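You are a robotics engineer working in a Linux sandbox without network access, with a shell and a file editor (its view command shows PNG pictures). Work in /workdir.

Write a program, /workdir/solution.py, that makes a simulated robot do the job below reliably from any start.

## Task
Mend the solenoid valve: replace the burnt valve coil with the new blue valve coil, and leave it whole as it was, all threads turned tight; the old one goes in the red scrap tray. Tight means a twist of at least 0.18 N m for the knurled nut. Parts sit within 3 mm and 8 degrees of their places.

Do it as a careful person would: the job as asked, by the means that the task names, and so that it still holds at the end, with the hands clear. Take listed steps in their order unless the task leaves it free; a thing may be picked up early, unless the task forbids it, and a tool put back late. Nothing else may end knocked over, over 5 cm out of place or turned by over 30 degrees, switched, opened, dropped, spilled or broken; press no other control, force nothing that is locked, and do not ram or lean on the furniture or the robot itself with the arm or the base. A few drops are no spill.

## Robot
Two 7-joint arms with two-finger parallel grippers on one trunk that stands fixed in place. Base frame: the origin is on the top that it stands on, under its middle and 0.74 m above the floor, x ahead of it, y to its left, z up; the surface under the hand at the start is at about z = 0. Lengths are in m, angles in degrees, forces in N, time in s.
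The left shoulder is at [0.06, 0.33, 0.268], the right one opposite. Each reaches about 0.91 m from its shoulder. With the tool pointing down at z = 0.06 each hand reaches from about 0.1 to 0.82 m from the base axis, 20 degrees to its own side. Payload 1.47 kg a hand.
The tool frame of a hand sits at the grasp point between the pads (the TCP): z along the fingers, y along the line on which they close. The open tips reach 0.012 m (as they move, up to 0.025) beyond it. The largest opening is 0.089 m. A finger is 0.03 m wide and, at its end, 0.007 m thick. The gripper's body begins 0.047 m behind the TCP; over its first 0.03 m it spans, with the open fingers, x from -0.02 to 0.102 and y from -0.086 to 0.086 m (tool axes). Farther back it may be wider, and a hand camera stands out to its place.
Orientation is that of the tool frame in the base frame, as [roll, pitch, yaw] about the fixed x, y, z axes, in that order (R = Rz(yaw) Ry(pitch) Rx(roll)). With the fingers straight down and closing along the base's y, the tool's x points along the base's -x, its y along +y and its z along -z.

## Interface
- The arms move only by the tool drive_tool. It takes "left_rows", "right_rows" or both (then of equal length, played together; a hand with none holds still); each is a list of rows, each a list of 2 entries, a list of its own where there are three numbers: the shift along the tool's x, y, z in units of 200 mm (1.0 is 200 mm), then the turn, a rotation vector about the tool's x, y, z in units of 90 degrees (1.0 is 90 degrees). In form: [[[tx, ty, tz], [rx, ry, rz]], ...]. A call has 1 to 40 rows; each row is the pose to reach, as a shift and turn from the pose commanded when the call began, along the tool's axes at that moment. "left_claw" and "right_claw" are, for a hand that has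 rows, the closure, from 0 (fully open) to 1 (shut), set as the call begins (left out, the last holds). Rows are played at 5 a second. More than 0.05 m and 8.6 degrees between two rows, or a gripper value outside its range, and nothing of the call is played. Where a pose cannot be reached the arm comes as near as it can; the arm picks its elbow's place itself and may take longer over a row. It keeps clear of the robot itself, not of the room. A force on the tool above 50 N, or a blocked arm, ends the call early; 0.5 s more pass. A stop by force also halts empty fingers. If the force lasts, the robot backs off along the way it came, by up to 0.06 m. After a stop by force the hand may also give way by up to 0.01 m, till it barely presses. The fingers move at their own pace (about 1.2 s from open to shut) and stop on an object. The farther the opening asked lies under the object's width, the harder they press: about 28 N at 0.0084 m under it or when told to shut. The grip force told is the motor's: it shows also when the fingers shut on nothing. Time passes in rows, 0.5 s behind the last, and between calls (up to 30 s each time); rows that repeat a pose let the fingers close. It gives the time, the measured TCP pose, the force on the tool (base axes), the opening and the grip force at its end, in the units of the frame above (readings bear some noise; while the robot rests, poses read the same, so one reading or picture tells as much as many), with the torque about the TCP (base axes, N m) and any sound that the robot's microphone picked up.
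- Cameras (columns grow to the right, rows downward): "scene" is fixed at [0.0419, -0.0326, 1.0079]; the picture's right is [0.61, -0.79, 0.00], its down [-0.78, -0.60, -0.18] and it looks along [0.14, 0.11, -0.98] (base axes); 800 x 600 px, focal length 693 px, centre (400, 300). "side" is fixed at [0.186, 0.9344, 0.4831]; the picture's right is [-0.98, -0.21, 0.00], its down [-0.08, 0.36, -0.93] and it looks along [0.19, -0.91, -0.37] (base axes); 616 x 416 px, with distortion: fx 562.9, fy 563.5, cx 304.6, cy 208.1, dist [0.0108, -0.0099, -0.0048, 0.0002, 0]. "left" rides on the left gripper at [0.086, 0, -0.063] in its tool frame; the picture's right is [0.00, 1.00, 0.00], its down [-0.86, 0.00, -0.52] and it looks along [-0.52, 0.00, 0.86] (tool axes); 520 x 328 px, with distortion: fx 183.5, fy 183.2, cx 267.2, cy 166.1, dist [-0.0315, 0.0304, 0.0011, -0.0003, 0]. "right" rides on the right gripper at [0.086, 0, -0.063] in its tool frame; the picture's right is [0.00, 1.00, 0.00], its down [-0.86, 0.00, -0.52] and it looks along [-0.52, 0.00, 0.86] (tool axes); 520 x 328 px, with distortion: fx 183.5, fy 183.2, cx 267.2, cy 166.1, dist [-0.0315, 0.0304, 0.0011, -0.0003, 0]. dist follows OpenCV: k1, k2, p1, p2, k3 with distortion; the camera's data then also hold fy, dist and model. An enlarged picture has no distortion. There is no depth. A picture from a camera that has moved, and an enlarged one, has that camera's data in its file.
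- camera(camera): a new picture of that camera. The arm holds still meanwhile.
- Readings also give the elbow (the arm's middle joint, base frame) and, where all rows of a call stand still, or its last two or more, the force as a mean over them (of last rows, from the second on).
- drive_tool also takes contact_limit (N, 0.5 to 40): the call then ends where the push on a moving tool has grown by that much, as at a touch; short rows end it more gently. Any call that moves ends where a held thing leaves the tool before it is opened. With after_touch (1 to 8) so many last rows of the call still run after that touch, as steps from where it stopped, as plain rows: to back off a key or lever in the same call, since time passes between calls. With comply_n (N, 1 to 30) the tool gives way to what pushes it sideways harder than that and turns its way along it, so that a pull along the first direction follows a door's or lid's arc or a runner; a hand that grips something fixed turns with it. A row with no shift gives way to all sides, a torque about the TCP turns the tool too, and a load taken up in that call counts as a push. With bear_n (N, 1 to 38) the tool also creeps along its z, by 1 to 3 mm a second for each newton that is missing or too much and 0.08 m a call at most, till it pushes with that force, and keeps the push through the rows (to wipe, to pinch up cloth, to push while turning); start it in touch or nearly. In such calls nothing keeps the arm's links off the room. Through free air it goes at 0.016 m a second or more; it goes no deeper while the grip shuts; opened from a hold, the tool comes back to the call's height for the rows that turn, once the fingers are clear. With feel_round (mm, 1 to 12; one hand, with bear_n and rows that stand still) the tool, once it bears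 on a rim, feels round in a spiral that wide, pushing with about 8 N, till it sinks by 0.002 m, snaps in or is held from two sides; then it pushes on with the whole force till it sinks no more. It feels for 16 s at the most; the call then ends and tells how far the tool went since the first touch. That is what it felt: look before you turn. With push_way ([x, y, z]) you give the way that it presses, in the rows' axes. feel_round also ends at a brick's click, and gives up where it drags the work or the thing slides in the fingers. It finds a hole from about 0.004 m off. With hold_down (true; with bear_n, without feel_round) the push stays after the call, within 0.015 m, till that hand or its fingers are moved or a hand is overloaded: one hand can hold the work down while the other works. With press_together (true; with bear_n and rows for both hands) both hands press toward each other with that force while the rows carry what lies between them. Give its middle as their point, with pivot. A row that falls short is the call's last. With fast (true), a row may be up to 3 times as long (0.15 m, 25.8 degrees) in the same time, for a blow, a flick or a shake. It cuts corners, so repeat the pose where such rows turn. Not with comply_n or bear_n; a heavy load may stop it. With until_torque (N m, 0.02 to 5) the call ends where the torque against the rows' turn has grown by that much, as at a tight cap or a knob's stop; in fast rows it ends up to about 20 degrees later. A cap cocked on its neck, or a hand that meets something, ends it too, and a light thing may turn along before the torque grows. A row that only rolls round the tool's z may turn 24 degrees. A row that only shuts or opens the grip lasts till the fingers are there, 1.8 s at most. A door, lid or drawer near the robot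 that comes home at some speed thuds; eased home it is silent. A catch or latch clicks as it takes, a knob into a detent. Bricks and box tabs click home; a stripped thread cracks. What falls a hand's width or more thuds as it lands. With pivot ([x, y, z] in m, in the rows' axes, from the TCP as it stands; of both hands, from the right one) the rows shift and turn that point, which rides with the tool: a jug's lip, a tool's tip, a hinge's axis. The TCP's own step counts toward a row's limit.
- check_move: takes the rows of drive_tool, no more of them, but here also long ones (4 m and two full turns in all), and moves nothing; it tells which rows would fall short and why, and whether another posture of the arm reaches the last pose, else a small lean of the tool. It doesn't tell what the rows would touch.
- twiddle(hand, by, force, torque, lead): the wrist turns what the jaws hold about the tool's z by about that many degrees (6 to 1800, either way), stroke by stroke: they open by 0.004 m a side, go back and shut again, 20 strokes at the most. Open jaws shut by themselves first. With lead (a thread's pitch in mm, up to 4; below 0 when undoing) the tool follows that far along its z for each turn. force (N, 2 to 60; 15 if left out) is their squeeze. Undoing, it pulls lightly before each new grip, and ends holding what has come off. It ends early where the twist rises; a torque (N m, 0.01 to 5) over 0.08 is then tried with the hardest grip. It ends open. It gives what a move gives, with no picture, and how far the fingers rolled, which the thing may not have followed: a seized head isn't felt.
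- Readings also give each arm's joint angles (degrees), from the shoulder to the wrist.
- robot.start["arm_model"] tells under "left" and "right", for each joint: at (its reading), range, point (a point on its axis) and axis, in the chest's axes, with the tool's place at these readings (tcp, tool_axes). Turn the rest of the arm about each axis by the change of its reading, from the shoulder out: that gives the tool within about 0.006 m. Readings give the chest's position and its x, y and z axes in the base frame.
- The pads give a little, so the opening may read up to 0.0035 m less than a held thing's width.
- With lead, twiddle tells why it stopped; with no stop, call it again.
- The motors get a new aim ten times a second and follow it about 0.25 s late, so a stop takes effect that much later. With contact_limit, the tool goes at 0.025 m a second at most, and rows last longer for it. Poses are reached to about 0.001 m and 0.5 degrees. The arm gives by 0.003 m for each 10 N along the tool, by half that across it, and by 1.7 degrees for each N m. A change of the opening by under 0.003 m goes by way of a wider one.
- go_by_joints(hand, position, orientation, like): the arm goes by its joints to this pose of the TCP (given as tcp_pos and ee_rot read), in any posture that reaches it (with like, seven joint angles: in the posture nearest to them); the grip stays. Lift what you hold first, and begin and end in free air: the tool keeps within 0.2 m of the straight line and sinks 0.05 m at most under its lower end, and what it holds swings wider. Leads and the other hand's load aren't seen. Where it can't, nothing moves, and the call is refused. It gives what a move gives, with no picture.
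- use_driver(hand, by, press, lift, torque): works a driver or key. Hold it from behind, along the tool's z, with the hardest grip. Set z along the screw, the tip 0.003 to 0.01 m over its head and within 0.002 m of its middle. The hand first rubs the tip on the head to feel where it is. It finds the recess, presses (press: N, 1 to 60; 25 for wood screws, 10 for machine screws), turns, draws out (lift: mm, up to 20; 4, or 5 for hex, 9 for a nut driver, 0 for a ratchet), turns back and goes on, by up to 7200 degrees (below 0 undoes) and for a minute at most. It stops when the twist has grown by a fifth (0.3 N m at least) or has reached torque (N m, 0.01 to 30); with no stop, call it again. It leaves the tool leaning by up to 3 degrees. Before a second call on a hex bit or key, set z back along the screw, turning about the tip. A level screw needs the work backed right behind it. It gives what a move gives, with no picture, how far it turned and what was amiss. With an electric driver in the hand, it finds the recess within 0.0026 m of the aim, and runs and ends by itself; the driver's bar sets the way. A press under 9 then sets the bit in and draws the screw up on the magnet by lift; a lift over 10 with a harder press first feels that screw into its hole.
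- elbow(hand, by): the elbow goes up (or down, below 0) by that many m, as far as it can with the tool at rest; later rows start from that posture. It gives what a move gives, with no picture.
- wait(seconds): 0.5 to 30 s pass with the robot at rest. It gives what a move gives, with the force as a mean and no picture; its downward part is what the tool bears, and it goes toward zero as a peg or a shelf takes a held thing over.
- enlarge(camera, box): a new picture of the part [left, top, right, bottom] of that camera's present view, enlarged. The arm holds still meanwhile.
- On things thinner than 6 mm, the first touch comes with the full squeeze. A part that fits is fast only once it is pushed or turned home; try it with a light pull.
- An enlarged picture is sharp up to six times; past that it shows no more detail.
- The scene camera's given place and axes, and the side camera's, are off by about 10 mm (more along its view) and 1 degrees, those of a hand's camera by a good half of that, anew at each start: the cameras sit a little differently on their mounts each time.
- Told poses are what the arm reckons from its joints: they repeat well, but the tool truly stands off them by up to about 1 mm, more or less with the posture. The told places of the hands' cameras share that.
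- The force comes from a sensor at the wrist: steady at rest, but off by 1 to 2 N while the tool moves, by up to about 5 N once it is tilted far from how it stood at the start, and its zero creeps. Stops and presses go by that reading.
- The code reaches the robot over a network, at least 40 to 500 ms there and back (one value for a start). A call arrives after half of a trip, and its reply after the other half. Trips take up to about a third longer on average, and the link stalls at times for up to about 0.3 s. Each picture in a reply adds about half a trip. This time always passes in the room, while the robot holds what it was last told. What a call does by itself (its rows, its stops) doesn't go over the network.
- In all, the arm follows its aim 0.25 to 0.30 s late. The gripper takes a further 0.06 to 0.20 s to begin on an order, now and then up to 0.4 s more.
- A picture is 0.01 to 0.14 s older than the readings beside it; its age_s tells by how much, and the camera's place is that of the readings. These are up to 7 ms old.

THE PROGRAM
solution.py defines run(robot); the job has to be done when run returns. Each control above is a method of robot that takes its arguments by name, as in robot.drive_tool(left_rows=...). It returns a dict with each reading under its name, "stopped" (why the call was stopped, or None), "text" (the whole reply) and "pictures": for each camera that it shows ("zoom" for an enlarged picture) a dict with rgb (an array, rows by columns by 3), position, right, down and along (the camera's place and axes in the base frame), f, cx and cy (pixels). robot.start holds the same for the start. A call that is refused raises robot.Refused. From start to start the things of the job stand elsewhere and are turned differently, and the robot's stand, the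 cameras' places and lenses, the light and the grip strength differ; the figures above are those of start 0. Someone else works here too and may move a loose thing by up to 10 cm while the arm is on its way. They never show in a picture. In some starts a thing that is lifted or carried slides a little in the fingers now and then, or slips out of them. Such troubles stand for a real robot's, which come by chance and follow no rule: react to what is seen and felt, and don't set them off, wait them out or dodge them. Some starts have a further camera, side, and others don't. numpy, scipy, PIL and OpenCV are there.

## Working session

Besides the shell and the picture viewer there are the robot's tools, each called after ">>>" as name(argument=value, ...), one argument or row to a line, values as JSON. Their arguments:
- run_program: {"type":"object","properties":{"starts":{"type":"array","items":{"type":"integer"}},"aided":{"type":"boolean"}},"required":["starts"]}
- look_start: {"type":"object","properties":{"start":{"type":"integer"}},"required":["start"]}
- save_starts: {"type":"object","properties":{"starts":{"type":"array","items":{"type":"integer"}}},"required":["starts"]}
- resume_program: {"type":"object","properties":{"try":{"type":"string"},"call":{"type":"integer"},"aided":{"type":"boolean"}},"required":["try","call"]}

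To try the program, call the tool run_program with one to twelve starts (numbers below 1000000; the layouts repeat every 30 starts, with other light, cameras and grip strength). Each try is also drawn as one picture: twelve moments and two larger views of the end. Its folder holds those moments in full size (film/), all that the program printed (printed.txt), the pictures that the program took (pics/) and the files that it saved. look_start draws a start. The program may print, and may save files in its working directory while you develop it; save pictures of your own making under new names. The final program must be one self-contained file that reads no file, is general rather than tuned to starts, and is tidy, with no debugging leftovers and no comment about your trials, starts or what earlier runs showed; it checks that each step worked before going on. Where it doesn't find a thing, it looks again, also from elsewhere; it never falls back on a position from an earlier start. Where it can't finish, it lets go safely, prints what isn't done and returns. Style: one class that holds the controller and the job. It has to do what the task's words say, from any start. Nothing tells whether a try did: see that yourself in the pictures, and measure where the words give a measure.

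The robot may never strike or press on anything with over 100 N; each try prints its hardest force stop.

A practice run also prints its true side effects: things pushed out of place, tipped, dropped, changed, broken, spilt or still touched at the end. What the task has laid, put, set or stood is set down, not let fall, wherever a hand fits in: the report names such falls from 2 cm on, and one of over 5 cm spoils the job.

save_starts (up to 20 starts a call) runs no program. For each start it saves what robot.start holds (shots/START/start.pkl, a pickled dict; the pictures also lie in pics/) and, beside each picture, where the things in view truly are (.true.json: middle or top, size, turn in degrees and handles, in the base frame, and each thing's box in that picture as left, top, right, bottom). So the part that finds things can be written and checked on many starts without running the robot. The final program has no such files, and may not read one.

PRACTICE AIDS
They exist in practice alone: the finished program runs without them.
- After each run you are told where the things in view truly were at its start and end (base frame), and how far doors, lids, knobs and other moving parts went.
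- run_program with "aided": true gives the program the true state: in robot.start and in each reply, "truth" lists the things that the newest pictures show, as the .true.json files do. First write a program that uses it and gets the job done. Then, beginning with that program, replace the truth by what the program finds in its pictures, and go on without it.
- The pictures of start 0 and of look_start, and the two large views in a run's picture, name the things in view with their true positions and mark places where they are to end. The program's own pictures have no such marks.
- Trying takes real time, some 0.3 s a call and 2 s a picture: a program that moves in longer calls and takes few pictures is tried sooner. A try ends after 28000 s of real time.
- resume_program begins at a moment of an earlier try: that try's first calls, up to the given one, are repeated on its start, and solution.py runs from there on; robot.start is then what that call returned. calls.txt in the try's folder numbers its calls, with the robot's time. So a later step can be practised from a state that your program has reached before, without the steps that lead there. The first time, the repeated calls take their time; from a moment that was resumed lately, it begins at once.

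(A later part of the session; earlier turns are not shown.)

```bash
cd /workdir && cat src/c_search.py src/d_arms.py
```

```text
def evidence(view, colour):
    """How much each pixel speaks for a face of a colour. Bare mat speaks most against it."""
    if colour == "paper":
        return -mask(view, "green")
    return mask(view, colour) - 0.3 - 0.4 * (colour != "green") * mask(view, "green")


def colour_score(shape, poses, views):
    """For many poses: the evidence in the pictures, summed over the faces that they show."""
    patches = shape.patches
    score = np.zeros(len(poses))
    for colour in sorted(set(patches.colour)):
        index = np.flatnonzero(patches.colour == colour)
        stride = next(n for n in (1, 5, 7, 11) if len(index) < 160 * n)
        points = patches.point[index[::stride]] @ poses[:, :3, :3].transpose(0, 2, 1) + poses[:, None, :3, 3]
        areas = stride * patches.area[index[::stride]] @ poses[:, :3, :3].transpose(0, 2, 1)
        for view in views:
            facing = np.maximum((areas * unit(eye(view)[:3, 3] - points)).sum(axis=2), 0)
            score += (facing * read(evidence(view, colour), project(view, points))).sum(axis=1)
    return score


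def edge_score(shape, poses, views):
    """For many poses: how many of the model's edge samples lie on a contrast, less those that don't."""
    edges = shape.edges
    index = np.flatnonzero(edges.border)[::2]
    points, tangents, normals = (column[index] @ poses[:, :3, :3].transpose(0, 2, 1)
                                 for column in (edges.point, edges.tangent, edges.normal))
    points = points + poses[:, None, :3, 3]
    score = np.zeros(len(poses))
    for view in views:
        toward = eye(view)[:3, 3] - points
        pixel = np.median(np.linalg.norm(toward[:, 0], axis=1)) / view.focus[0]
        image = cv2.GaussianBlur(view.image, (0, 0), 0.6 * MM / pixel)
        across = unit(np.cross(tangents, toward)) * max(MM, pixel)
        step = read(image, project(view, points + across), np.nan) - read(image, project(view, points - across), np.nan)
        tint = step - step.mean(axis=2, keepdims=True)
        strength = np.linalg.norm(step, axis=2) / 0.3 + np.linalg.norm(tint, axis=2) / 0.1
        score += np.nansum(((normals * toward).sum(axis=2) > 0) * (np.tanh(strength) - 0.5), axis=1)
    return score


def scatter(poses, spread, twist, freedom, rng):
    """Poses shaken at random by about a distance and an angle."""
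    shake = rng.normal(size=(len(poses), 6)) * np.repeat([spread, twist], 3) * freedom
    shaken = poses.copy()
    shaken[:, :3, 3] += shake[:, :3]
    shaken[:, :3, :3] = Rotation.from_rotvec(shake[:, 3:], degrees=True).as_matrix() @ poses[:, :3, :3]
    return shaken


def climb(score, shape, guesses, views, freedom, spread, twist, keep=12):
    """Improve the best of many guessed poses by ever smaller random steps; gives them best first."""
    rng = np.random.default_rng(0)
    values = np.concatenate([score(shape, some, views) for some in np.array_split(guesses, len(guesses) // 1000 + 1)])
    poses = guesses[np.argsort(-values)[:keep]]
    for size in 0.8 ** np.arange(12):
        tries = scatter(np.repeat(poses, 16, axis=0), spread * size, twist * size, freedom, rng)
        tries[::16] = poses
        values = score(shape, tries, views).reshape(-1, 16)
        poses = tries[16 * np.arange(len(poses)) + values.argmax(axis=1)]
    return poses[np.argsort(-values.max(axis=1))]


def blobs(view, image_mask, height, least, most):
    """The middles, on a level plane, of those patches of a mask whose area in m2 is within bounds."""
    _, _, stats, middles = cv2.connectedComponentsWithStats(image_mask.astype(np.uint8))
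    if len(middles) < 2:
        return np.zeros((0, 3))
    points = on_level(view, middles[1:], height)
    depth = apply(inverse(eye(view)), points)[:, 2]
    areas = stats[1:, cv2.CC_STAT_AREA] * (depth / view.focus[0]) ** 2
    return points[(areas > least) & (areas < most)]


# Each thing's telling colour, and about how high above the mat that colour shows.
LOOKS = {
    "tray": ("red", 0.015), "valve": ("brass", 0.035), "board": ("wood", 0.01),
    "new coil": ("blue", 0.02), "old coil": ("brown", 0.02), "nut": ("steel", 0.015),
}
SCORES = {"new coil": colour_score, "old coil": colour_score, "nut": edge_score}


def spot_leaflet(views):
    """The pose of the leaflet, which stands somewhere ahead and faces the robot."""
    grid = itertools.product(np.arange(0.35, 0.75, 0.025), np.arange(-0.5, 0.51, 0.05), range(-120, -59, 12))
    guesses = np.array([shift(x, y) @ turn(z=yaw) for x, y, yaw in grid])
    return climb(colour_score, MODELS["leaflet"], guesses, views, FLAT, 0.02, 6)[0]


def spot(name, view, allowed):
    """The pose of a thing that stands flat on the mat, from one picture, and the share of its edges met."""
    colour, height = LOOKS[name]
    places = blobs(view, mask(view, colour), height, 6e-5, 1.0)
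    places = places[allowed(view, places)]
    if not len(places):
        return None, 0.0
    rng = np.random.default_rng(0)
    guesses = np.array([shift(x, y) for x, y, _ in places])[rng.integers(len(places), size=1500)]
    poses = climb(colour_score, MODELS[name], scatter(guesses, 0.02, 180, FLAT, rng), [view], FLAT, 0.01, 15)
    return fit_edges([(MODELS[name], np.eye(4))], poses[0], [view], FLAT, [8, 5, 4])


def mat_bounds(views):
    """The farthest x, and the least and greatest y, up to which the mat is seen."""
    seen = []
    for view in views:
        labels, count = ndimage.label(ndimage.binary_opening(mask(view, "green"), iterations=2))
        large = np.bincount(labels.ravel())[labels] > labels.size / 100
        if count and (large & (labels > 0)).any():
            points = on_level(view, np.argwhere(large & (labels > 0))[::7, ::-1], 0.0)
            seen.append(points[unit(eye(view)[:3, 3] - points)[:, 2] > 0.45])
    seen = np.vstack(seen)
    return np.percentile(seen[:, 0], 99.9), *np.percentile(seen[:, 1], [0.1, 99.9])


def connector_support(name, pose, views, screens, reach):
    """How many of the connector's edge samples are met in the pictures, less a part of all that are in sight."""
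    support = 0.0
    for view in views:
        seen = measure_edges(CONNECTOR, pose, view, reach, [(BARRELS[name].solids, pose), *screens])
        support += (seen.weight * np.exp(-(2 * seen.offset / reach) ** 2) - 0.3).sum()
    return support


def find_connector(name, pose, views, screens):
    """A coil's pose turned about its axis, and over if need be, to where the connector shows; and the support."""
    if pose[2, 2] < 0:
        pose = pose @ turn(x=180)
    found = []
    for end in (0, 180):
        turns = [pose @ turn(z=angle) @ turn(y=end) for angle in range(0, 360, 6)]
        best = max(turns, key=lambda guess: connector_support(name, guess, views, screens, 2.5 * MM))
        turns = [best @ turn(z=angle) for angle in range(-20, 21)]
        found += [(guess, connector_support(name, guess, views, screens, MM) - (end > 0) * 5) for guess in turns]
    return max(found, key=lambda item: item[1])


def uncovered(view, screens):
    """1 where none of some (solids, pose) pairs shows in a picture, else 0."""
    free = np.ones(view.image.shape[:2], np.uint8)
    for solids, pose in [*screens, *view.screens]:
        for solid in solids:
            corners = project(view, apply(pose, np.vstack([solid.foot, solid.top])))
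            cv2.fillConvexPoly(free, cv2.convexHull(corners.astype(np.int32)), 0)
    return cv2.erode(free, None, iterations=2)


def part_places(name, views, allowed, near, screens=()):
    """Places where a loose part may lie, the likeliest first."""
    colour, height = LOOKS[name]
    found = []
    for view in views:
        coloured = ndimage.binary_opening(mask(view, colour) * uncovered(view, screens))
        places = blobs(view, coloured, height, 5e-5, 4e-3)
        found += list(places[allowed(view, places)])
    votes = [sum(np.exp(-np.linalg.norm(place - other) / 0.03) for other in found) - 3 * np.linalg.norm(place - near)
             for place in found]
    ranked = []
    for index in np.argsort(votes)[::-1]:
        if all(np.linalg.norm(found[index] - other) > 0.04 for other in ranked):
            ranked.append(found[index])
    return ranked


def refine_part(name, pose, views, screens):
    """A part's exact pose, from one that is near it, and the share of its edges met."""
    pose, share = fit_edges([(BARRELS[name], np.eye(4))], pose, views, ROUND, [6, 4, 3, 2, 1.5, 1, 1], screens)
    if name != "nut":
        screens = [(BARRELS[name].solids, pose), *screens]
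        pose, _ = fit_edges([(CONNECTOR, np.eye(4))], pose, views, SPIN, [2, 1.5, 1], screens)
    return pose, share


def fit_barrel(name, point, views, screens):
    """The pose of a part that lies any way up near a point, apart from its turn and which end is its top."""
    fits = []
    for freedom, count, keep in ((FREE, 4000, 4), (SHIFTS, 1000, 1)):
        guesses = scatter(np.repeat([shift(*point)], count, axis=0), 0.014, 180, freedom, np.random.default_rng(0))
        fits += [fit_edges([(BARRELS[name], np.eye(4))], pose, views, ROUND, [5, 3, 2, 1.5, 1], screens)
                 for pose in climb(SCORES[name], BARRELS[name], guesses, views, freedom, 0.006, 20)[:keep]]
    return max(fits, key=lambda fit: fit[1] * (apart(fit[0], shift(*point)) < 0.045))[0]


def fit_part(name, point, views, screens):
    """The pose of a part that lies any way up near a point, and the share of its edges met."""
    pose = fit_barrel(name, point, views, screens)
    if name == "nut":
        ways = [pose, pose @ shift(z=0.004) @ turn(x=180)]
    else:
        ways = [find_connector(name, pose, views, screens)[0]]
    pose, share = max((refine_part(name, way, views, screens) for way in ways), key=lambda fit: fit[1])
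    return pose, share * (apart(pose, shift(*point)) < 0.045)


def fit_held(name, tool, in_hand, view):
    """The pose of a part that may have slid and pivoted between the pads, and the share of its edges met."""
    fits = [refine_part(name, tool @ in_hand, [view], [])]
    if fits[0][1] < 0.8:
        slides = np.arange(-0.02, 0.021, 0.0015)
        guesses = np.array([tool @ shift(x, -in_hand[1, 3], z) @ about(in_hand, turn(y=angle))
                            for x, z, angle in itertools.product(slides, slides, range(-60, 61, 10))])
        fits += [refine_part(name, guess, [view], [])
                 for guess in climb(SCORES[name], BARRELS[name], guesses, [view], SHIFTS, MM, 0, keep=24)]
    return max(fits, key=lambda fit: fit[1])


# ---------------------------------------------------------------- the arms

SIDES = {"left": 1, "right": -1}
MAST = np.array([(0.05, 0, 0.08, 0.045), (0, 0, 0.04, 0.06), *((0, 0, z, 0.03) for z in np.arange(0.12, 0.7, 0.05))])


def hanging(point, yaw, pitch=0.0):
    """A tool pose that points down, with the hand's camera toward yaw and raised by pitch."""
    return shift(*point) @ turn(z=yaw) @ turn(x=180) @ turn(y=pitch)


def make_arm(start, hand):
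    told, chest = start["arm_model"][hand], np.array(start["chest position"])
    tool = shift(*chest + told["tcp"])
    tool[:3, :3] = Rotation.from_matrix(np.transpose(told["tool_axes"])).as_matrix()
    return SimpleNamespace(side=SIDES[hand], rest=np.array(told["at"]), limits=np.transpose(told["range"]),
                           points=chest + told["point"], axes=unit(np.array(told["axis"])), tool=tool)


def forward(arm, angles):
    """The tool's pose and each joint's point and axis, for seven joint angles."""
    pose, points, axes = np.eye(4), [], []
    for point, axis, angle in zip(arm.points, arm.axes, angles - arm.rest):
        points.append(apply(pose, point))
        axes.append(pose[:3, :3] @ axis)
        step = turn(*axis * angle)
        step[:3, 3] = point - step[:3, :3] @ point
        pose = pose @ step
    return pose @ arm.tool, np.array(points), np.array(axes)


def slack(arm, angles):
    """How far each joint is from the nearer end of its range."""
    return np.minimum(angles - arm.limits[0], arm.limits[1] - angles)


def posture(arm, tool):
    """The joint angles that reach a pose with the elbow up, or None."""
    bearing = heading(apply(tool, np.array([0, 0, -0.247])) - arm.points[0])
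    yaw = heading(upright(tool @ turn(x=180))[:3, 0])
    angles = np.array([-arm.side * bearing, -10, 0, 135, 0, 55, arm.side * wrap(yaw - bearing)])
    for _ in range(20):
        pose, points, axes = forward(arm, angles)
        error = np.r_[tool[:3, 3] - pose[:3, 3], 0.3 * np.radians(rotation_vector(tool @ inverse(pose)))]
        if np.linalg.norm(error) < 0.5 * MM:
            angles[6] = wrap(angles[6])
            return angles if slack(arm, angles).min() > 1 else None
        rates = np.c_[np.cross(axes, pose[:3, 3] - points), 0.3 * axes].T * [1, 1, 0, 1, 1, 1, 1]
        change = rates.T @ np.linalg.solve(rates @ rates.T + 1e-4 * np.eye(6), error)
        angles = angles + np.degrees(change * min(1.0, 0.5 / np.abs(change).max()))
    return None


def finger_balls(gap):
    """Balls round the fingers and their links, as rows of x, y, z and radius in the tool frame."""
    half, tip = gap / 2 / MM, finger_reach(gap) / MM
    one = [(x, half + 3.5, tip - back, 4.5) for x in (-11, -4, 4, 11) for back in (3.5, 13)]
    one += [(0, half + 7, tip - 24, 12), (0, half + 10, tip - 45, 16)]
    return np.vstack([one, np.multiply(one, [1, -1, 1, 1])]) * MM


def hand_balls(gap):
    """Balls round the gripper's body, its camera and the wrist."""
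    one = [(0, gap / 4 / MM + 48, -55, 20), (0, 25, -80, 34), (0, 15, -115, 50)]
    middle = [(86, 0, -66, 26), (55, 0, -90, 22), (0, 0, -165, 55), (0, 0, -210, 58), (0, 0, -250, 62)]
    return np.vstack([one, np.multiply(one, [1, -1, 1, 1]), middle]) * MM


def placed(pose, balls):
    return np.c_[apply(pose, balls[:, :3]), balls[:, 3]]


def arm_balls(arm, angles, gap):
    """An arm's tool pose, and balls round its parts: from the column to the elbow, forearm, hand and fingers."""
    tool, points, axes = forward(arm, angles)
    column = np.linspace([*points[0, :2], 0.03, 0.06], [*points[0], 0.075], 5)
    shoulder = [[*points[0] + side * axes[1], 0.06] for side in (-0.075, 0.075)]
    upper = np.linspace([*points[0], 0.085], [*points[2], 0.075], 6)
    return SimpleNamespace(tool=tool, upper=np.vstack([column, shoulder, upper]),
                           fore=np.linspace([*points[3], 0.095], [*points[4], 0.065], 6),
                           hand=placed(tool, hand_balls(gap)), fingers=placed(tool, finger_balls(gap)))


def between(some, others):
    """The least distance between two sets of balls."""
    return (np.linalg.norm(some[:, None, :3] - others[:, :3], axis=2) - some[:, 3:] - others[:, 3]).min()
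```

```bash
cd /workdir && sed -n 1,420p src/e_job.py
```

```text
# ---------------------------------------------------------------- the job

STEM_TOP = 0.098
TRAY_FLOOR = 0.004
TIGHT = 0.25
PITCHES = (-28, 55)
FIRM = (1, 1, 0, 1, 1, 1)

# Each part's width and half height, how far beyond the TCP its middle is held, and the height of
# its middle when it is set on the stem and when it is home.
PARTS = {
    "nut": SimpleNamespace(width=0.028, half=0.0075, depth=0.0205, rest=0.1015, seat=0.0955),
    "old coil": SimpleNamespace(width=0.04, half=0.019, depth=0.013, rest=0.069, seat=0.069),
    "new coil": SimpleNamespace(width=0.04, half=0.019, depth=0.013, rest=0.069, seat=0.069),
}


def cheapest(options):
    """The things of (cost, thing) pairs, cheapest first and without those that can't be had."""
    return [thing for cost, thing in sorted(options, key=lambda option: option[0]) if np.isfinite(cost)]


def span(name, in_hand):
    """The opening that just clears a part, with its connector, at a pose in the tool frame."""
    corners = np.vstack([solid.foot for solid in MODELS[name].solids])
    return 2 * np.abs(corners @ in_hand[1, :3]).max()


def pitch_of(in_hand):
    """How far the tool is pitched when the part that it holds stands upright."""
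    return np.degrees(np.arctan2(in_hand[0, 2], -in_hand[2, 2]))


class ValveMender:
    """The controller of both arms, and the job. A step that goes wrong raises RuntimeError."""

    def __init__(self, robot):
        self.robot = robot
        self.readings = dict(robot.start)
        self.arms = {hand: make_arm(robot.start, hand) for hand in SIDES}
        self.hand = "left"
        self.gains = {}
        self.lenses = {}
        self.mounts = {hand: np.eye(4) for hand in SIDES}
        self.calibrated = set()
        self.bounds = None
        self.beside = {}
        self.balks = dict.fromkeys(SIDES, 0)
        self.things = {}
        self.fitted = {name: shift(z=PARTS[name].seat) for name in ("old coil", "nut")}
        self.held = None
        self.in_hand = None

    # ------------------------------------------------------------ readings

    def call(self, control, **arguments):
        try:
            reply = getattr(self.robot, control)(**arguments)
        except self.robot.Refused as refusal:
            raise RuntimeError(f"{control} was refused: {refusal}") from None
        self.readings.update(reply)
        return reply

    def tool(self, hand=None):
        hand = hand or self.hand
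        pose = shift(*self.readings[f"{hand}_tcp_pos"])
        pose[:3, :3] = Rotation.from_euler("xyz", self.readings[f"{hand}_ee_rot"], degrees=True).as_matrix()
        return pose

    def gap(self, hand=None):
        return self.readings[f"{hand or self.hand}_finger_gap"]

    def angles(self, hand=None):
        return np.array(self.readings[f"{hand or self.hand}_joint angles"])

    def over_stem(self, pose):
        return np.linalg.norm(pose[:2, 3] - self.things["valve"][:2, 3]) < 0.008

    def check_grip(self):
        """Notice a held part's loss, and remember where it will have fallen."""
        if self.held and self.gap() < PARTS[self.held].width - 0.004:
            name, self.held = self.held, None
            pose = self.tool() @ self.in_hand
            self.things[name] = shift(*pose[:2, 3], PARTS[name].rest if self.over_stem(pose) else PARTS[name].half)
            raise RuntimeError(f"the {name} isn't in the fingers")

    # ------------------------------------------------------------ room to move

    def solids(self, *left_out):
        """The known things, as (solids, pose) pairs."""
        poses = {**self.things, **{name: self.things["valve"] @ place for name, place in self.fitted.items()
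                                   if "valve" in self.things}}
        return [(MODELS[name].solids, pose) for name, pose in poses.items() if name not in left_out]

    def room(self, balls, *left_out):
        """How far each ball is from the bench, from the known things and from walls at the mat's edges."""
        x, y, z = balls[:, :3].T
        back, right, left = self.bounds
        distances = [clearance(solids, pose, balls[:, :3]) for solids, pose in self.solids(*left_out)]
        return np.min([z, back - x, y - right, left - y, *distances], axis=0) - balls[:, 3]

    def elbow_room(self, hand, own):
        """How far the balls of an arm's hand and forearm are from the rest of the robot."""
        return min(between(own.hand, own.upper) + 0.02,
                   between(np.vstack([own.hand, own.fingers, own.fore]), self.beside[hand]))

    def strain(self, tool, gap=None, touching=None, hand=None):
        """How awkward a tool pose is: about 0 when easy, infinite when out of reach or in something."""
        hand = hand or self.hand
        arm = self.arms[hand]
        angles = posture(arm, tool)
        if angles is None:
            return np.inf
        own = arm_balls(arm, angles, self.gap(hand) if gap is None else gap)
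        room = self.room(np.vstack([own.hand, own.fore, own.fingers]), touching)
        itself = self.elbow_room(hand, own)
        if room.min() < 0 or itself < -0.015:
            return np.inf
        tight = [room[:-len(own.fingers)].min() / 0.03, itself / 0.04, slack(arm, angles).min() / 15]
        return np.maximum(1 - np.array(tight), 0) ** 2 @ [1, 2, 1] + 0.2 * (angles[6] / 180) ** 2

    def parking(self, hand):
        _, right, left = self.bounds
        return hanging((0.35, np.clip(0.45 * SIDES[hand], right + 0.17, left - 0.17), 0.36), 0)

    def free_places(self):
        """Places on the bare mat, near the valve but well clear of everything."""
        valve = self.things["valve"][:3, 3]
        grid = np.array([(x, valve[1] + y, 0.0) for x in np.arange(0.12, 0.5, 0.02) for y in np.arange(-0.3, 0.31, 0.02)])
        fixed = [MAST[0, :2], *(arm.points[0, :2] for arm in self.arms.values())]
        room = np.min([*(np.linalg.norm(grid[:, :2] - point, axis=1) - 0.1 for point in fixed),
                       *(clearance(solids, pose, grid) for solids, pose in self.solids())], axis=0)
        reach = np.linalg.norm(grid[:, :2] - self.arms[self.hand].points[0, :2], axis=1)
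        cost = np.linalg.norm(grid - valve, axis=1) + 8 * np.maximum(0.075 - room, 0) + 8 * np.maximum(0.26 - reach, 0)
        return cheapest(zip(np.where(room > 0.035, cost, np.inf), grid))[:6]

    # ------------------------------------------------------------ moving

    def rows(self, goal, step):
        """Rows of at most step that lead straight to a pose."""
        change = inverse(self.tool()) @ goal
        way, twist = change[:3, 3], rotation_vector(change)
        count = int(np.clip(np.ceil(max(np.linalg.norm(way) / step, np.linalg.norm(twist) / 6)), 1, 40))
        return {f"{self.hand}_rows": [[(way * share / 0.2).tolist(), (twist * share / 90).tolist()]
                                      for share in np.arange(1, count + 1) / count]}

    def drive(self, goal, step, **options):
        """Go straight toward a pose; tells why the move was stopped, if it was."""
        stopped = self.call("drive_tool", **self.rows(goal, step), **options)["stopped"]
        self.check_grip()
        return stopped

    def move(self, goal, step=0.015):
        stopped = self.drive(goal, step)
        if stopped or apart(self.tool(), goal) > 0.004:
            raise RuntimeError(f"a move fell short: {stopped or 'out of reach'}")

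    def rise(self, height, step=0.015):
        self.move(shift(z=height) @ self.tool(), step)

    def feel(self, goal, step=0.002, force=3.0):
        """Go toward a pose till something is touched; tells how much of the way is left."""
        for _ in range(3):
            before = self.tool()
            if not self.drive(goal, step, contact_limit=force) or apart(before, self.tool()) < MM:
                break
        return apart(self.tool(), goal)

    def set_gap(self, gap):
        if abs(gap - self.gap()) > 0.002:
            claw = float(np.clip(1 - gap / 0.089, 0, 1))
            self.call("drive_tool", **self.rows(self.tool(), 1.0), **{f"{self.hand}_claw": claw})

    def passable(self, postures, margin):
        """Whether the arm, and what it holds, stays clear of things on its way through postures."""
        rooms = []
        for start, end in zip([self.angles(), *postures], postures):
            for angles in np.linspace(start, end, 16):
                own = arm_balls(self.arms[self.hand], angles, self.gap())
                load = [[*(own.tool @ self.in_hand)[:3, 3], PARTS[self.held].half + 0.01]] if self.held else []
                rooms.append([*self.room(np.vstack([own.hand, own.fore, own.fingers, *load])),
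                              self.elbow_room(self.hand, own)])
        return (np.min(rooms, axis=0) > np.minimum(margin, np.minimum(rooms[0], rooms[-1]) - 0.003)).all()

    def route(self, goal, lowest):
        """The poses and postures along the lowest clear way to a pose; none if there is no such way."""
        heights = [lowest, *(height for height in (0.1, 0.135, 0.17, 0.25, 0.36) if height > lowest)]
        for margin, height in itertools.product((0.015, 0.002), heights):
            stops = [shift(z=height - end[2, 3]) @ end for end in (self.tool(), goal) if end[2, 3] < height - 0.01]
            postures = [posture(self.arms[self.hand], stop) for stop in (*stops, goal)]
            if all(angles is not None for angles in postures) and self.passable(postures, margin):
                return list(zip((*stops, goal), postures))
        return []

    def travel(self, goal):
        """Go by the joints to a pose, on a low way or else on a high one; tells whether there was one."""
        for lowest in (max(self.tool()[2, 3], goal[2, 3]) if self.held else 0.0, 0.25):
            legs = self.route(goal, lowest)
            if not legs:
                break
            if all(self.swing(*leg) for leg in legs):
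                return True
        return False

    def swing(self, goal, angles):
        """One move by the joints; tells whether the robot found a way."""
        orientation = Rotation.from_matrix(goal[:3, :3]).as_euler("xyz", degrees=True)
        try:
            stopped = self.call("go_by_joints", hand=self.hand, position=goal[:3, 3].tolist(),
                                orientation=orientation.tolist(), like=angles.tolist())["stopped"]
        except RuntimeError:
            return False
        self.check_grip()
        if stopped:
            raise RuntimeError(f"a move was stopped: {stopped}")
        return True

    def try_any(self, goals):
        """Go to the first of some poses to which there is a way; gives that pose, or None."""
        return next((goal for goal in goals[:10] if self.travel(goal)), None)

    def travel_to_any(self, goals):
        goal = self.try_any(goals)
        if goal is None:
            self.balk("there is no way to where the hand is needed")
        return goal

    def balk(self, why):
        """Give a step up, and think less of the working hand for it."""
        self.balks[self.hand] += 1
        raise RuntimeError(why)

    def in_reach(self, goal):
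        return "short" not in self.call("check_move", **self.rows(goal, 0.01))["text"]

    def choose_hand(self, *points):
        """Work with the hand that gets best at these points, and put the other out of its way."""
        def cost(hand):
            ways = list(itertools.product(range(0, 360, 45), (0, 30)))
            return 0.3 * (hand != self.hand) + self.balks[hand] + sum(
                min(5.0, *(self.strain(hanging(point, yaw, pitch), 0.04, hand=hand) + pitch / 30 for yaw, pitch in ways))
                for point in points)

        best = min(SIDES, key=cost)
        self.hand = next(hand for hand in SIDES if hand != best)
        self.park()
        self.hand = best
        if best not in self.calibrated:
            self.calibrate()

    def park(self):
        if apart(self.tool(), self.parking(self.hand)) > 0.02:
            self.travel_to_any([self.parking(self.hand)])

    # ------------------------------------------------------------ looking

    def view_of(self, camera, picture):
        screens = [(fingers(self.gap(camera)), self.tool(camera))] if camera in SIDES else []
        return make_view(picture, self.gains[camera], self.mounts.get(camera), screens)

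    def glance(self, camera):
        picture = self.call("camera", camera=camera)["pictures"][camera]
        self.gains.setdefault(camera, mat_gain(picture["rgb"]))
        view = self.view_of(camera, picture)
        if camera in SIDES:
            self.lenses[camera] = view, self.tool(camera)
        return view

    def zoom(self, point, size):
        """An enlarged picture from the working hand, about size high at a point."""
        wide, tool = self.lenses[self.hand]
        point = apply(tool @ inverse(self.tool()), point)
        frame = np.array(wide.image.shape[1::-1])
        half = frame / 2 * min(size * wide.focus[1] / apply(inverse(eye(wide)), point)[2] / frame[1], 0.98)
        middle = np.clip(project(wide, point), half, frame - half)
        box = [*(middle - half).tolist(), *(middle + half).tolist()]
        return self.view_of(self.hand, self.call("enlarge", camera=self.hand, box=box)["pictures"]["zoom"])

    def on_mat(self, view, points):
        """Which points are within the mat's bounds and not behind the leaflet, with its drawings."""
        back, right, left = self.bounds
        hidden = crosses(MODELS["leaflet"].solids, self.things["leaflet"], points, eye(view)[:3, 3])
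        return (points[:, 0] > -0.05) & (points[:, 0] < back) & (points[:, 1] > right) & (points[:, 1] < left) & ~hidden

    def overlook(self, x, y):
        """Take the hand up to where its camera looks down on a place; tells whether it got there."""
        poses = [hanging((x, y, 0.3), yaw, pitch) for yaw in range(0, 360, 30) for pitch in (0, 20)]
        return self.try_any(cheapest((self.strain(pose), pose) for pose in poses)) is not None

    def look_about(self, near):
        """Pictures in which to seek a thing: from where the hand is, then from elsewhere with all cameras."""
        yield [self.glance(self.hand)]
        for x, y in (near[:2], (0.3, near[1] - 0.15), (0.3, near[1] + 0.15), (0.3, 0.0)):
            if self.overlook(np.clip(x, 0.26, 0.36), y):
                yield [self.glance(camera) for camera in self.gains]

    def recognise(self, name, views):
        """Note the pose of a thing that stands on the mat; tells whether the pictures show it."""
        found = [spot(name, view, self.on_mat) for view in views]
        poses = np.array([pose for pose, share in found if share > 0.3]).reshape(-1, 4, 4)
        if not len(poses):
            return False
        scores = colour_score(MODELS[name], poses, views)
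        if scores.max() > 0:
            self.things[name] = poses[scores.argmax()]
        return scores.max() > 0

    def seek(self, name):
        near = self.things.get(name, self.tool())[:3, 3]
        if not any(self.recognise(name, views) for views in self.look_about(near)):
            raise RuntimeError(f"the {name} isn't to be seen")

    def circle(self, point, offsets):
        """Take the hand to one side of a point after another, so far off it along the tool's axes; yields at each."""
        used = []
        for offset in offsets:
            options = []
            for yaw, pitch, (aside, back) in itertools.product(range(0, 360, 20), (0, -20, 25),
                                                               [(0.0, 0.0), (0.0, 0.05), (0.05, 0.05)]):
                pose = hanging(point, yaw, pitch) @ shift(*offset) @ shift(aside, 0, -back)
                crowding = sum(3 * np.exp(-(wrap(yaw - other) / 70) ** 2) for other in used)
                options.append((self.strain(pose) + crowding + 8 * back + abs(pitch) / 40, pose))
            if self.try_any(cheapest(options)) is None:
                return
            used.append(heading(self.tool()[:3, 0]))
            yield

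    def valve_group(self):
        return [(MODELS["valve"], np.eye(4)), *((MODELS[name], place) for name, place in self.fitted.items())]

    def valve_views(self):
        return [self.zoom(apply(self.things["valve"], height * UP), size) for height, size in ((0.04, 0.17), (0.078, 0.075))]

    def seek_valve(self):
        """Find the valve anew; of the two ways round that look alike, it is taken to stand as before."""
        before = self.things["valve"]
        self.seek("valve")
        if self.things["valve"][:3, 0] @ before[:3, 0] < 0:
            self.things["valve"] = self.things["valve"] @ turn(z=180)

    def calibrate(self):
        """Learn how the hand's camera sits, and just where the valve is, by looking at it from four sides."""
        self.set_gap(0.089)
        self.overlook(*self.things["valve"][:2, 3])
        self.seek_valve()
        valve, mount, views = self.things["valve"], self.mounts[self.hand], []
        mount[:] = np.eye(4)
        offsets = [(0.05, 0.0, -0.08), (0.0, 0.03, -0.08), (0.0, -0.03, -0.08), (0.0, 0.0, -0.08)]
        for _ in self.circle(apply(valve, 0.07 * UP), offsets):
            views += self.valve_views()
        if not views:
            self.balk("there is no way to the valve")
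        valve, _ = fit_edges(self.valve_group(), valve, views[::2], FLAT, [20, 14, 10, 6, 3], mount=mount)
        if "old coil" in self.fitted:
            valve = max((valve, valve @ turn(z=180)), key=lambda pose: connector_support(
                "old coil", pose @ self.fitted["old coil"], views[1::2], [], 2.5 * MM))
        valve, share = fit_edges(self.valve_group(), valve, views, FIRM, [3, 2, 1.5, 1, 1], mount=mount)
        if share < 0.6:
            mount[:] = np.eye(4)
            raise RuntimeError("the pictures of the valve don't agree")
        self.things["valve"] = valve
        self.calibrated.add(self.hand)

    def load(self):
        """What the hand holds, as (solids, pose) pairs."""
        return [(MODELS[self.held].solids, self.tool() @ self.in_hand)] if self.held else []

    def track_valve(self):
        """Measure the valve from where the hand is; gives the close view of its top."""
        views = self.valve_views()
        screens = self.load() + [(MODELS[name].solids, self.things["valve"] @ place) for name, place in self.fitted.items()]
        group = self.valve_group()[:1]
        valve, _ = fit_edges(group, self.things["valve"], views[:1], FLAT, [8, 5, 3], screens)
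        valve, share = fit_edges(group, valve, views, (1, 1, 1, 0, 0, 1), [2, 1.5, 1, 1], screens)
        if share < 0.5:
            self.retreat()
            self.seek_valve()
            raise RuntimeError("the valve has been moved")
        self.things["valve"] = valve
        return views[1]

    def on_stem(self, height, yaw=0.0):
        """The pose of a part on the stem."""
        return upright(self.things["valve"] @ shift(z=STEM_TOP)) @ shift(z=height - STEM_TOP) @ turn(z=yaw)

    def track_held(self):
        """Measure how the part lies in the fingers; tells whether the picture shows it."""
        view = self.zoom((self.tool() @ self.in_hand)[:3, 3], 0.075)
        pose, share = fit_held(self.held, self.tool(), self.in_hand, view)
        if share > 0.72:
            self.in_hand = inverse(self.tool()) @ pose
        return share > 0.72

    def recheck(self, name, pose):
        """A look from close by at a part that should be at a pose; gives the pose corrected."""
        seen, share = fit_edges([(MODELS[name], np.eye(4))], pose, [self.zoom(pose[:3, 3], 0.08)],
                                (1, 1, 0, 0, 0, 0), [5, 3, 2, 1], self.solids(name))
        if share < 0.45:
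            raise RuntimeError(f"the {name} has moved")
        return seen

    def inspect(self, name, point):
        """Look at a place from three sides; gives the pose of the part if it is there."""
        views = [self.zoom(point, 0.11) for _ in self.circle(point, [(0.04, 0.0, -0.09)] * 3)]
        pose, share = fit_part(name, point, views, self.solids(name)) if views else (None, 0.0)
        return pose if share > 0.65 else None

    def likely_places(self, name, near):
        """Where to look for a part: where it was, where its colour shows, and on the valve's plate."""
        if name in self.things:
            yield near
        grey = self.solids(name, "tray", "board") if name == "nut" else []
        for views in self.look_about(near):
            yield from part_places(name, views, self.on_mat, near, grey)[:3]
        for x, y in itertools.product((-0.05, 0.0, 0.05), (-0.035, 0.035)):
            yield apply(self.things["valve"], np.array([x, y, 0.025]))

    def find(self, name):
```

```bash
cd /workdir && sed -n 421,900p src/e_job.py
```

```text
        """Find a loose part and measure its pose."""
        self.set_gap(0.089)
        last, tried = self.things.get(name, self.things["valve"]), []
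        for place in self.likely_places(name, last[:3, 3]):
            if all(np.linalg.norm(place - other) > 0.015 for other in tried):
                tried.append(place)
                self.things[name] = shift(*place)
                pose = self.inspect(name, place)
                self.things[name] = last if pose is None else pose
                if pose is not None:
                    return pose
        self.balk(f"the {name} isn't to be seen")

    # ------------------------------------------------------------ handling parts

    def grasps(self, name, pose, liking):
        """Tool poses from which a part can be gripped, best first; liking prices its pose in the hand."""
        part, options = PARTS[name], []
        for yaw in range(0, 360, 15):
            along = pose @ hanging((0, 0, 0), yaw)
            plumb = np.degrees(np.arctan2(-along[2, 0], -along[2, 2]))
            if abs(along[2, 1]) > 0.5:
                continue
            for pitch in (-plumb, PITCHES[0], 0, 20, 40, PITCHES[1]):
                if not PITCHES[0] <= pitch <= PITCHES[1]:
                    continue
                tool = along @ turn(y=plumb + pitch) @ shift(z=-part.depth)
                gap = span(name, inverse(tool) @ pose) + 0.014
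                balls = placed(tool, np.vstack([finger_balls(gap), finger_balls(part.width)]))
                lifts = np.arange(14) * MM
                clear = self.room(np.vstack([placed(shift(z=lift), balls) for lift in lifts]), name) > 0
                tool = shift(z=lifts[clear.reshape(len(lifts), -1).all(axis=1).argmax()]) @ tool
                in_hand = inverse(tool) @ pose
                if abs(in_hand[0, 3]) < 0.012 and in_hand[2, 3] < finger_reach(part.width) - MM:
                    strain = max(self.strain(at, gap, name) for at in (tool, shift(z=0.05) @ tool))
                    options.append((strain + liking(in_hand) + abs(along[2, 1]) + abs(pitch) / 100, tool))
        return cheapest(options)

    def grip(self, name, pose, liking):
        """Close the fingers on a part, after a last look at it from close by."""
        for grasp in self.grasps(name, pose, liking)[:8]:
            if self.travel(grasp @ shift(z=-0.05)) and self.in_reach(grasp):
                break
        else:
            self.balk(f"the {name} can't be reached")
        in_hand = inverse(grasp) @ pose
        self.set_gap(span(name, in_hand) + 0.014)
        seen = self.recheck(name, pose)
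        if self.feel(seen @ inverse(in_hand), 0.005, 6.0) > 0.002:
            raise RuntimeError(f"the fingers met something on the way to the {name}")
        self.in_hand = inverse(self.tool()) @ seen
        self.set_gap(0.0)
        self.take(name)

    def take(self, name):
        self.held = name
        self.things.pop(name, None)
        self.fitted.pop(name, None)
        self.check_grip()

    def underside(self, tool):
        """The height of the lowest point of the fingers and of what they hold, at a tool pose."""
        solids = [(solid, tool) for solid in fingers(self.gap())]
        solids += [(solid, tool @ self.in_hand) for solid in MODELS[self.held].solids] if self.held else []
        return min(apply(pose, end)[:, 2].min() for solid, pose in solids for end in (solid.foot, solid.top))

    def lift(self):
        """Lift the held part straight up, off the stem if it is on it, and see that it came along."""
        clear = 0.025 + (STEM_TOP if self.over_stem(self.tool() @ self.in_hand) else self.underside(self.tool()))
        for _ in range(3):
            if self.underside(self.tool()) > clear - 0.005:
                break
            self.rise(clear - self.underside(self.tool()), 0.005)
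            self.track_held()

    def release(self):
        """Let go of the held part where it is, and draw the fingers off it."""
        name, self.held = self.held, None
        self.things[name] = self.tool() @ self.in_hand
        self.set_gap(self.gap() + 0.016)
        self.move(self.tool() @ shift(z=-0.04), 0.01)

    def hold_over(self, places, pitch):
        """Bring the held part over the first of some places at which it can be set down."""
        options = []
        for (rank, place), yaw in itertools.product(enumerate(places), range(0, 360, 30)):
            tool = hanging(place, yaw, pitch) @ shift(*-self.in_hand[:3, 3])
            tool = shift(z=place[2] - self.underside(tool)) @ tool
            detour = abs(wrap(yaw - heading(self.tool()[:3, 0]))) / 900
            options.append((self.strain(shift(z=0.006) @ tool, self.gap() + 0.016) + 0.05 * rank + detour,
                            shift(z=0.03) @ tool))
        self.travel_to_any(cheapest(options))

    def set_down(self, level):
        """Lower the held part gently onto a surface at some height, and let go."""
        for _ in range(3):
            self.track_held()
            if 0.002 < self.feel(shift(z=level - self.underside(self.tool()) - 0.01) @ self.tool()) < 0.016:
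                return self.release()
        raise RuntimeError(f"the {self.held} didn't come to rest where it should")

    def put_aside(self):
        """Stand the held part, if there is one, on the bare mat, as upright as the grip allows."""
        if self.held:
            self.hold_over(self.free_places(), np.clip(pitch_of(self.in_hand), *PITCHES))
            self.set_down(0.0)

    def fitting_cost(self, name, in_hand, yaw):
        """How awkward it is to put a part, held so, on the stem with some turn; infinite if it can't be done."""
        part = PARTS[name]
        if not PITCHES[0] - 5 < pitch_of(in_hand) < 45 or span(name, in_hand) > part.width + 0.003:
            return np.inf
        strain = max(self.strain(self.on_stem(height, yaw) @ inverse(in_hand), part.width + 0.016, name)
                     for height in (part.rest, STEM_TOP + part.half + 0.02))
        return strain + (name != "nut" and yaw != 0) * (0.5 + abs(yaw) / 200)

    def fitting_turns(self):
        """The turns with which the held part can go on the stem, best first."""
        return cheapest((self.fitting_cost(self.held, self.in_hand, yaw), yaw) for yaw in range(-180, 180, 15))

    def fetch(self, name):
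        """Get a part into the fingers so that it can go on the stem, setting it down for a new grip if need be."""
        def liking(in_hand):
            pitch = pitch_of(in_hand)
            cost = abs(pitch) / 40 + abs(pitch - np.clip(pitch, *PITCHES)) / 15 + 150 * span(name, in_hand)
            if name == "nut":
                return cost
            return cost + min(self.fitting_cost(name, in_hand, 0), 2.0) + 0.1 * in_hand[0, 1] + abs(in_hand[1, 1]) / 2

        for _ in range(7):
            self.put_aside()
            self.choose_hand(*((*self.things[thing][:2, 3], z) for thing, z in ((name, 0.05), ("valve", 0.12))
                               if thing in self.things))
            self.grip(name, self.find(name), liking)
            self.lift()
            if self.fitting_turns():
                return
        self.balk(f"the {name} can't be gripped for fitting")

    def hold_over_stem(self):
        """Bring the held part into line with the stem, just over its tip; gives its turn on the valve."""
        height = STEM_TOP + PARTS[self.held].half
        self.travel_to_any([self.on_stem(height + 0.02, yaw) @ inverse(self.in_hand) for yaw in self.fitting_turns()])
        for _ in range(4):
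            if not self.track_held():
                raise RuntimeError(f"the {self.held} isn't seen well in the fingers")
            self.track_valve()
            yaw = heading((inverse(self.things["valve"]) @ self.tool() @ self.in_hand)[:3, 0])
            yaw *= self.held == "nut" or abs(yaw) > 10
            if np.isinf(self.fitting_cost(self.held, self.in_hand, yaw)):
                raise RuntimeError(f"the {self.held} has turned in the fingers")
            goal = self.on_stem(height + 0.004, yaw) @ inverse(self.in_hand)
            if apart(goal, self.tool()) < MM:
                break
            self.move(goal, 0.005)
        return yaw

    def slide_on(self):
        """Lower the held part over the stem and let go; where it catches, measure anew and try a little aside."""
        name, yaw = self.held, self.hold_over_stem()
        for radius, angle in [(0, 0), (0, 0), *itertools.product((0.7, 1.4), range(0, 360, 90))]:
            aside = shift(*turn(z=angle)[:3, 0] * radius * MM)
            goal = aside @ self.on_stem(PARTS[name].rest - 0.004, yaw) @ inverse(self.in_hand)
            self.move(shift(z=self.tool()[2, 3] - goal[2, 3]) @ goal)
            if 0.0018 < self.feel(goal, 0.0015) < 0.0062:
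                self.release()
                del self.things[name]
                self.fitted[name] = shift(z=PARTS[name].rest) @ turn(z=yaw)
                return
            self.rise(0.003)
            self.track_held()
            self.track_valve()
        raise RuntimeError(f"the {name} doesn't go down the stem")

    # ------------------------------------------------------------ the nut

    def stroke_strain(self, tool, way):
        """The worst strain in the strokes that turn the nut one way and end at a tool pose."""
        poses = [tool @ turn(z=way * angle) for angle in (-40, 0, 50, 100, 150)]
        postures = [posture(self.arms[self.hand], pose) for pose in poses]
        if any(angles is None for angles in postures) or np.abs(np.diff(postures, axis=0)).max() > 90:
            return np.inf
        return max(self.strain(pose, 0.04, "nut") for pose in poses)

    def track_nut(self):
        """Measure the valve and how high the nut sits on its stem."""
        view = self.track_valve()
        found = [fit_edges([(MODELS["nut"], np.eye(4))], self.on_stem(height), [view], (0, 0, 1, 0, 0, 0), [2, 1],
                           self.solids("nut")) for height in PARTS["nut"].seat + np.arange(0, 0.01, 0.003)]
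        pose, share = max(found, key=lambda fit: fit[1])
        if share < 0.4:
            self.things["nut"] = self.things["valve"] @ self.fitted.pop("nut")
            raise RuntimeError("the nut isn't on the stem")
        self.fitted["nut"] = shift(z=(inverse(self.things["valve"]) @ pose)[2, 3])
        return self.fitted["nut"][2, 3]

    def turn_nut(self, by, **options):
        """Centre the open fingers on the nut and turn it; tells why the turning stopped, if it did."""
        self.retreat()
        tools = [self.on_stem(0.15) @ hanging((0, 0, 0), yaw) for yaw in range(0, 360, 15)]
        self.travel_to_any(cheapest((self.stroke_strain(tool, np.sign(by)), tool) for tool in tools))
        self.set_gap(PARTS["nut"].width + 0.014)
        for _ in range(3):
            middle = self.on_stem(self.track_nut() + PARTS["nut"].depth)[:3, 3]
            goal = hanging(middle, heading(self.tool()[:3, 0]))
            far = apart(goal, self.tool()) > 0.003
            if self.feel(goal, 0.005, 6.0) > 0.002:
                raise RuntimeError("the fingers met something on the way to the nut")
            if not far:
                break
        return self.call("twiddle", hand=self.hand, by=by, lead=float(np.sign(by)), **options)["stopped"] or ""

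    # ------------------------------------------------------------ the steps

    def survey(self):
        for self.hand in ("right", "left"):
            self.move(hanging((0.3, self.tool()[1, 3], 0.33), 180, 25), 0.03)
        views = [self.glance(camera) for camera in self.robot.start["pictures"]]
        back, right, left = mat_bounds(views)
        self.bounds = back, min(right, -0.44), max(left, 0.44)
        for hand, other in itertools.permutations(SIDES):
            idle = arm_balls(self.arms[other], posture(self.arms[other], self.parking(other)), 0.089)
            self.beside[hand] = np.vstack([MAST, idle.upper, idle.fore, idle.hand])
        self.things["leaflet"] = spot_leaflet(views)
        self.recognise("board", views)
        for name in ("valve", "tray"):
            if not self.recognise(name, views):
                self.seek(name)
        near = self.things.get("board", self.things["valve"])[:3, 3]
        for place in part_places("new coil", views, self.on_mat, near)[:1]:
            self.things["new coil"] = shift(*place)

    def take_nut_off(self):
        if "nut" in self.fitted:
            self.choose_hand((*self.things["valve"][:2, 3], 0.14))
            if not any("come off" in self.turn_nut(-720) for _ in range(7)):
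                raise RuntimeError("the nut doesn't come off")
            self.in_hand = shift(z=PARTS["nut"].depth) @ turn(x=180)
            self.take("nut")
            self.lift()
        self.put_aside()

    def in_tray(self, pose):
        place = inverse(self.things["tray"]) @ pose
        return np.abs(place[:2, 3]).max() < 0.05 and place[2, 3] < 0.035

    def scrap_old_coil(self):
        name = "old coil"
        self.put_aside()
        start = self.things.get(name, self.things["valve"])
        self.choose_hand((*start[:2, 3], 0.14), (*self.things["tray"][:2, 3], 0.07))
        if name in self.fitted:
            self.set_gap(0.089)
            for _ in self.circle(apply(start, 0.07 * UP), [(0.0, 0.0, -0.07)]):
                self.track_valve()
            pose = self.on_stem(PARTS[name].seat)
        else:
            pose = self.find(name)
        if not self.in_tray(pose):
            self.grip(name, pose, lambda in_hand: 200 * span(name, in_hand) + 0.5 * abs(in_hand[1, 1]))
            self.lift()
            self.hold_over_tray()
            self.set_down(TRAY_FLOOR)
            pose = self.recheck(name, self.things[name])
        if not self.in_tray(pose):
            raise RuntimeError("the old coil isn't in the tray")

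    def hold_over_tray(self):
        """Bring the held part over the tray's middle, at the pitch at which it was gripped."""
        pitch = np.degrees(np.arcsin(self.tool()[2, 0]))
        for _ in range(4):
            tray = self.things["tray"]
            self.hold_over([apply(tray, TRAY_FLOOR * UP)], pitch)
            seen, share = fit_edges([(MODELS["tray"], np.eye(4))], tray, [self.glance(self.hand)], FLAT,
                                    [20, 14, 8, 4, 3], self.load())
            if share < 0.4:
                self.seek("tray")
                continue
            self.things["tray"] = seen
            if apart(tray, seen) < 0.008:
                return
        raise RuntimeError("the tray isn't under the hand")

    def fit_new_coil(self):
        if "new coil" not in self.fitted:
            self.fetch("new coil")
            self.slide_on()
        self.align_coil()

    def check_coil(self):
        """Look at the new coil on the valve, from its connector's side; gives how far it is turned."""
        name, seat = "new coil", PARTS["new coil"].seat
        self.set_gap(0.089)
        side = heading(-(self.things["valve"] @ self.fitted[name])[:3, 1])
        for round_by in (0, 120, -120):
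            poses = [(yaw, hanging(self.on_stem(0.14)[:3, 3], side + round_by + yaw) @ shift(back))
                     for yaw in range(-75, 76, 15) for back in (0.02, 0.0)]
            if self.try_any(cheapest((self.strain(pose) + abs(yaw) / 80, pose) for yaw, pose in poses)) is None:
                continue
            self.track_valve()
            pose, screens = self.on_stem(seat), self.solids(name)
            views = [self.zoom(pose[:3, 3], 0.075)]
            pose, share = fit_edges([(BARRELS[name], np.eye(4))], pose, views, SHIFTS, [3, 2, 1], screens)
            pose, support = find_connector(name, pose, views, screens)
            if share < 0.6 or apart(pose, self.on_stem(seat)) > 0.0025 or (support > 15 and lean(pose) > 90):
                break
            if support > 15:
                self.fitted[name] = inverse(self.things["valve"]) @ pose
                return heading(self.fitted[name][:3, 0])
        if "nut" not in self.fitted:
            self.things[name] = self.things["valve"] @ self.fitted.pop(name)
        raise RuntimeError("the new coil isn't seen upright on its seat")

    def align_coil(self):
        """Turn the new coil on the stem till its connector points the way the old one's did."""
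        name = "new coil"
        for _ in range(6):
            yaw = self.check_coil()
            if abs(yaw) < 2.5:
                return
            pose = self.things["valve"] @ self.fitted[name]
            change = turn(z=-np.clip(yaw, -70, 70))
            self.grip(name, pose, lambda in_hand: abs(pitch_of(in_hand)) + 500 * span(name, in_hand)
                      + self.strain(pose @ change @ inverse(in_hand), 0.056, name))
            self.move(pose @ change @ inverse(pose) @ self.tool())
            self.release()
            self.fitted[name] = inverse(self.things["valve"]) @ self.things.pop(name)
        raise RuntimeError("the new coil doesn't stay in line")

    def fit_nut(self):
        if "nut" not in self.fitted:
            self.fetch("nut")
            self.slide_on()
        if not any("torque asked" in self.turn_nut(720, torque=TIGHT) for _ in range(5)):
            raise RuntimeError("the nut doesn't get tight")
        if self.track_nut() > PARTS["nut"].seat + MM:
            raise RuntimeError("the nut isn't down on the coil")
        self.retreat()
        if abs(self.check_coil()) > 5:
            self.turn_nut(-180)
            self.retreat()
            self.align_coil()
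            raise RuntimeError("the coil has turned with the nut")

    def clear_hands(self):
        for self.hand in (self.hand, *SIDES):
            self.park()

    def retreat(self):
        """Draw the hand up, clear of the work."""
        if not self.held:
            self.set_gap(max(self.gap(), 0.042))
        if self.underside(self.tool()) < 0.115:
            self.rise(0.125 - self.underside(self.tool()), 0.006)

    def attempt(self, step, tries=8):
        """Try a step till it works; tells whether it did."""
        self.balks = dict.fromkeys(SIDES, 0)
        for _ in range(tries):
            try:
                step()
                return True
            except RuntimeError as trouble:
                print(f"{step.__name__}: {trouble}")
            try:
                self.call("wait", seconds=1.0)
                self.check_grip()
                self.retreat()
            except RuntimeError as trouble:
                print(f"{step.__name__}: {trouble}")
        return False

    def mend(self):
        steps = [(self.survey, "finding the things"),
                 (self.take_nut_off, "taking the nut off"),
                 (self.scrap_old_coil, "putting the burnt coil in the tray"),
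                 (self.fit_new_coil, "fitting the blue coil"),
                 (self.fit_nut, "tightening the nut"),
                 (self.clear_hands, "taking the hands clear")]
        while steps and self.attempt(steps[0][0]):
            steps.pop(0)
        if not steps:
            print("The valve is mended.")
            return
        self.attempt(self.put_aside, 2)
        if self.bounds:
            self.attempt(self.clear_hands, 1)
        print("Not done: " + ", ".join(words for _, words in steps) + ".")


def run(robot):
    ValveMender(robot).mend()
```

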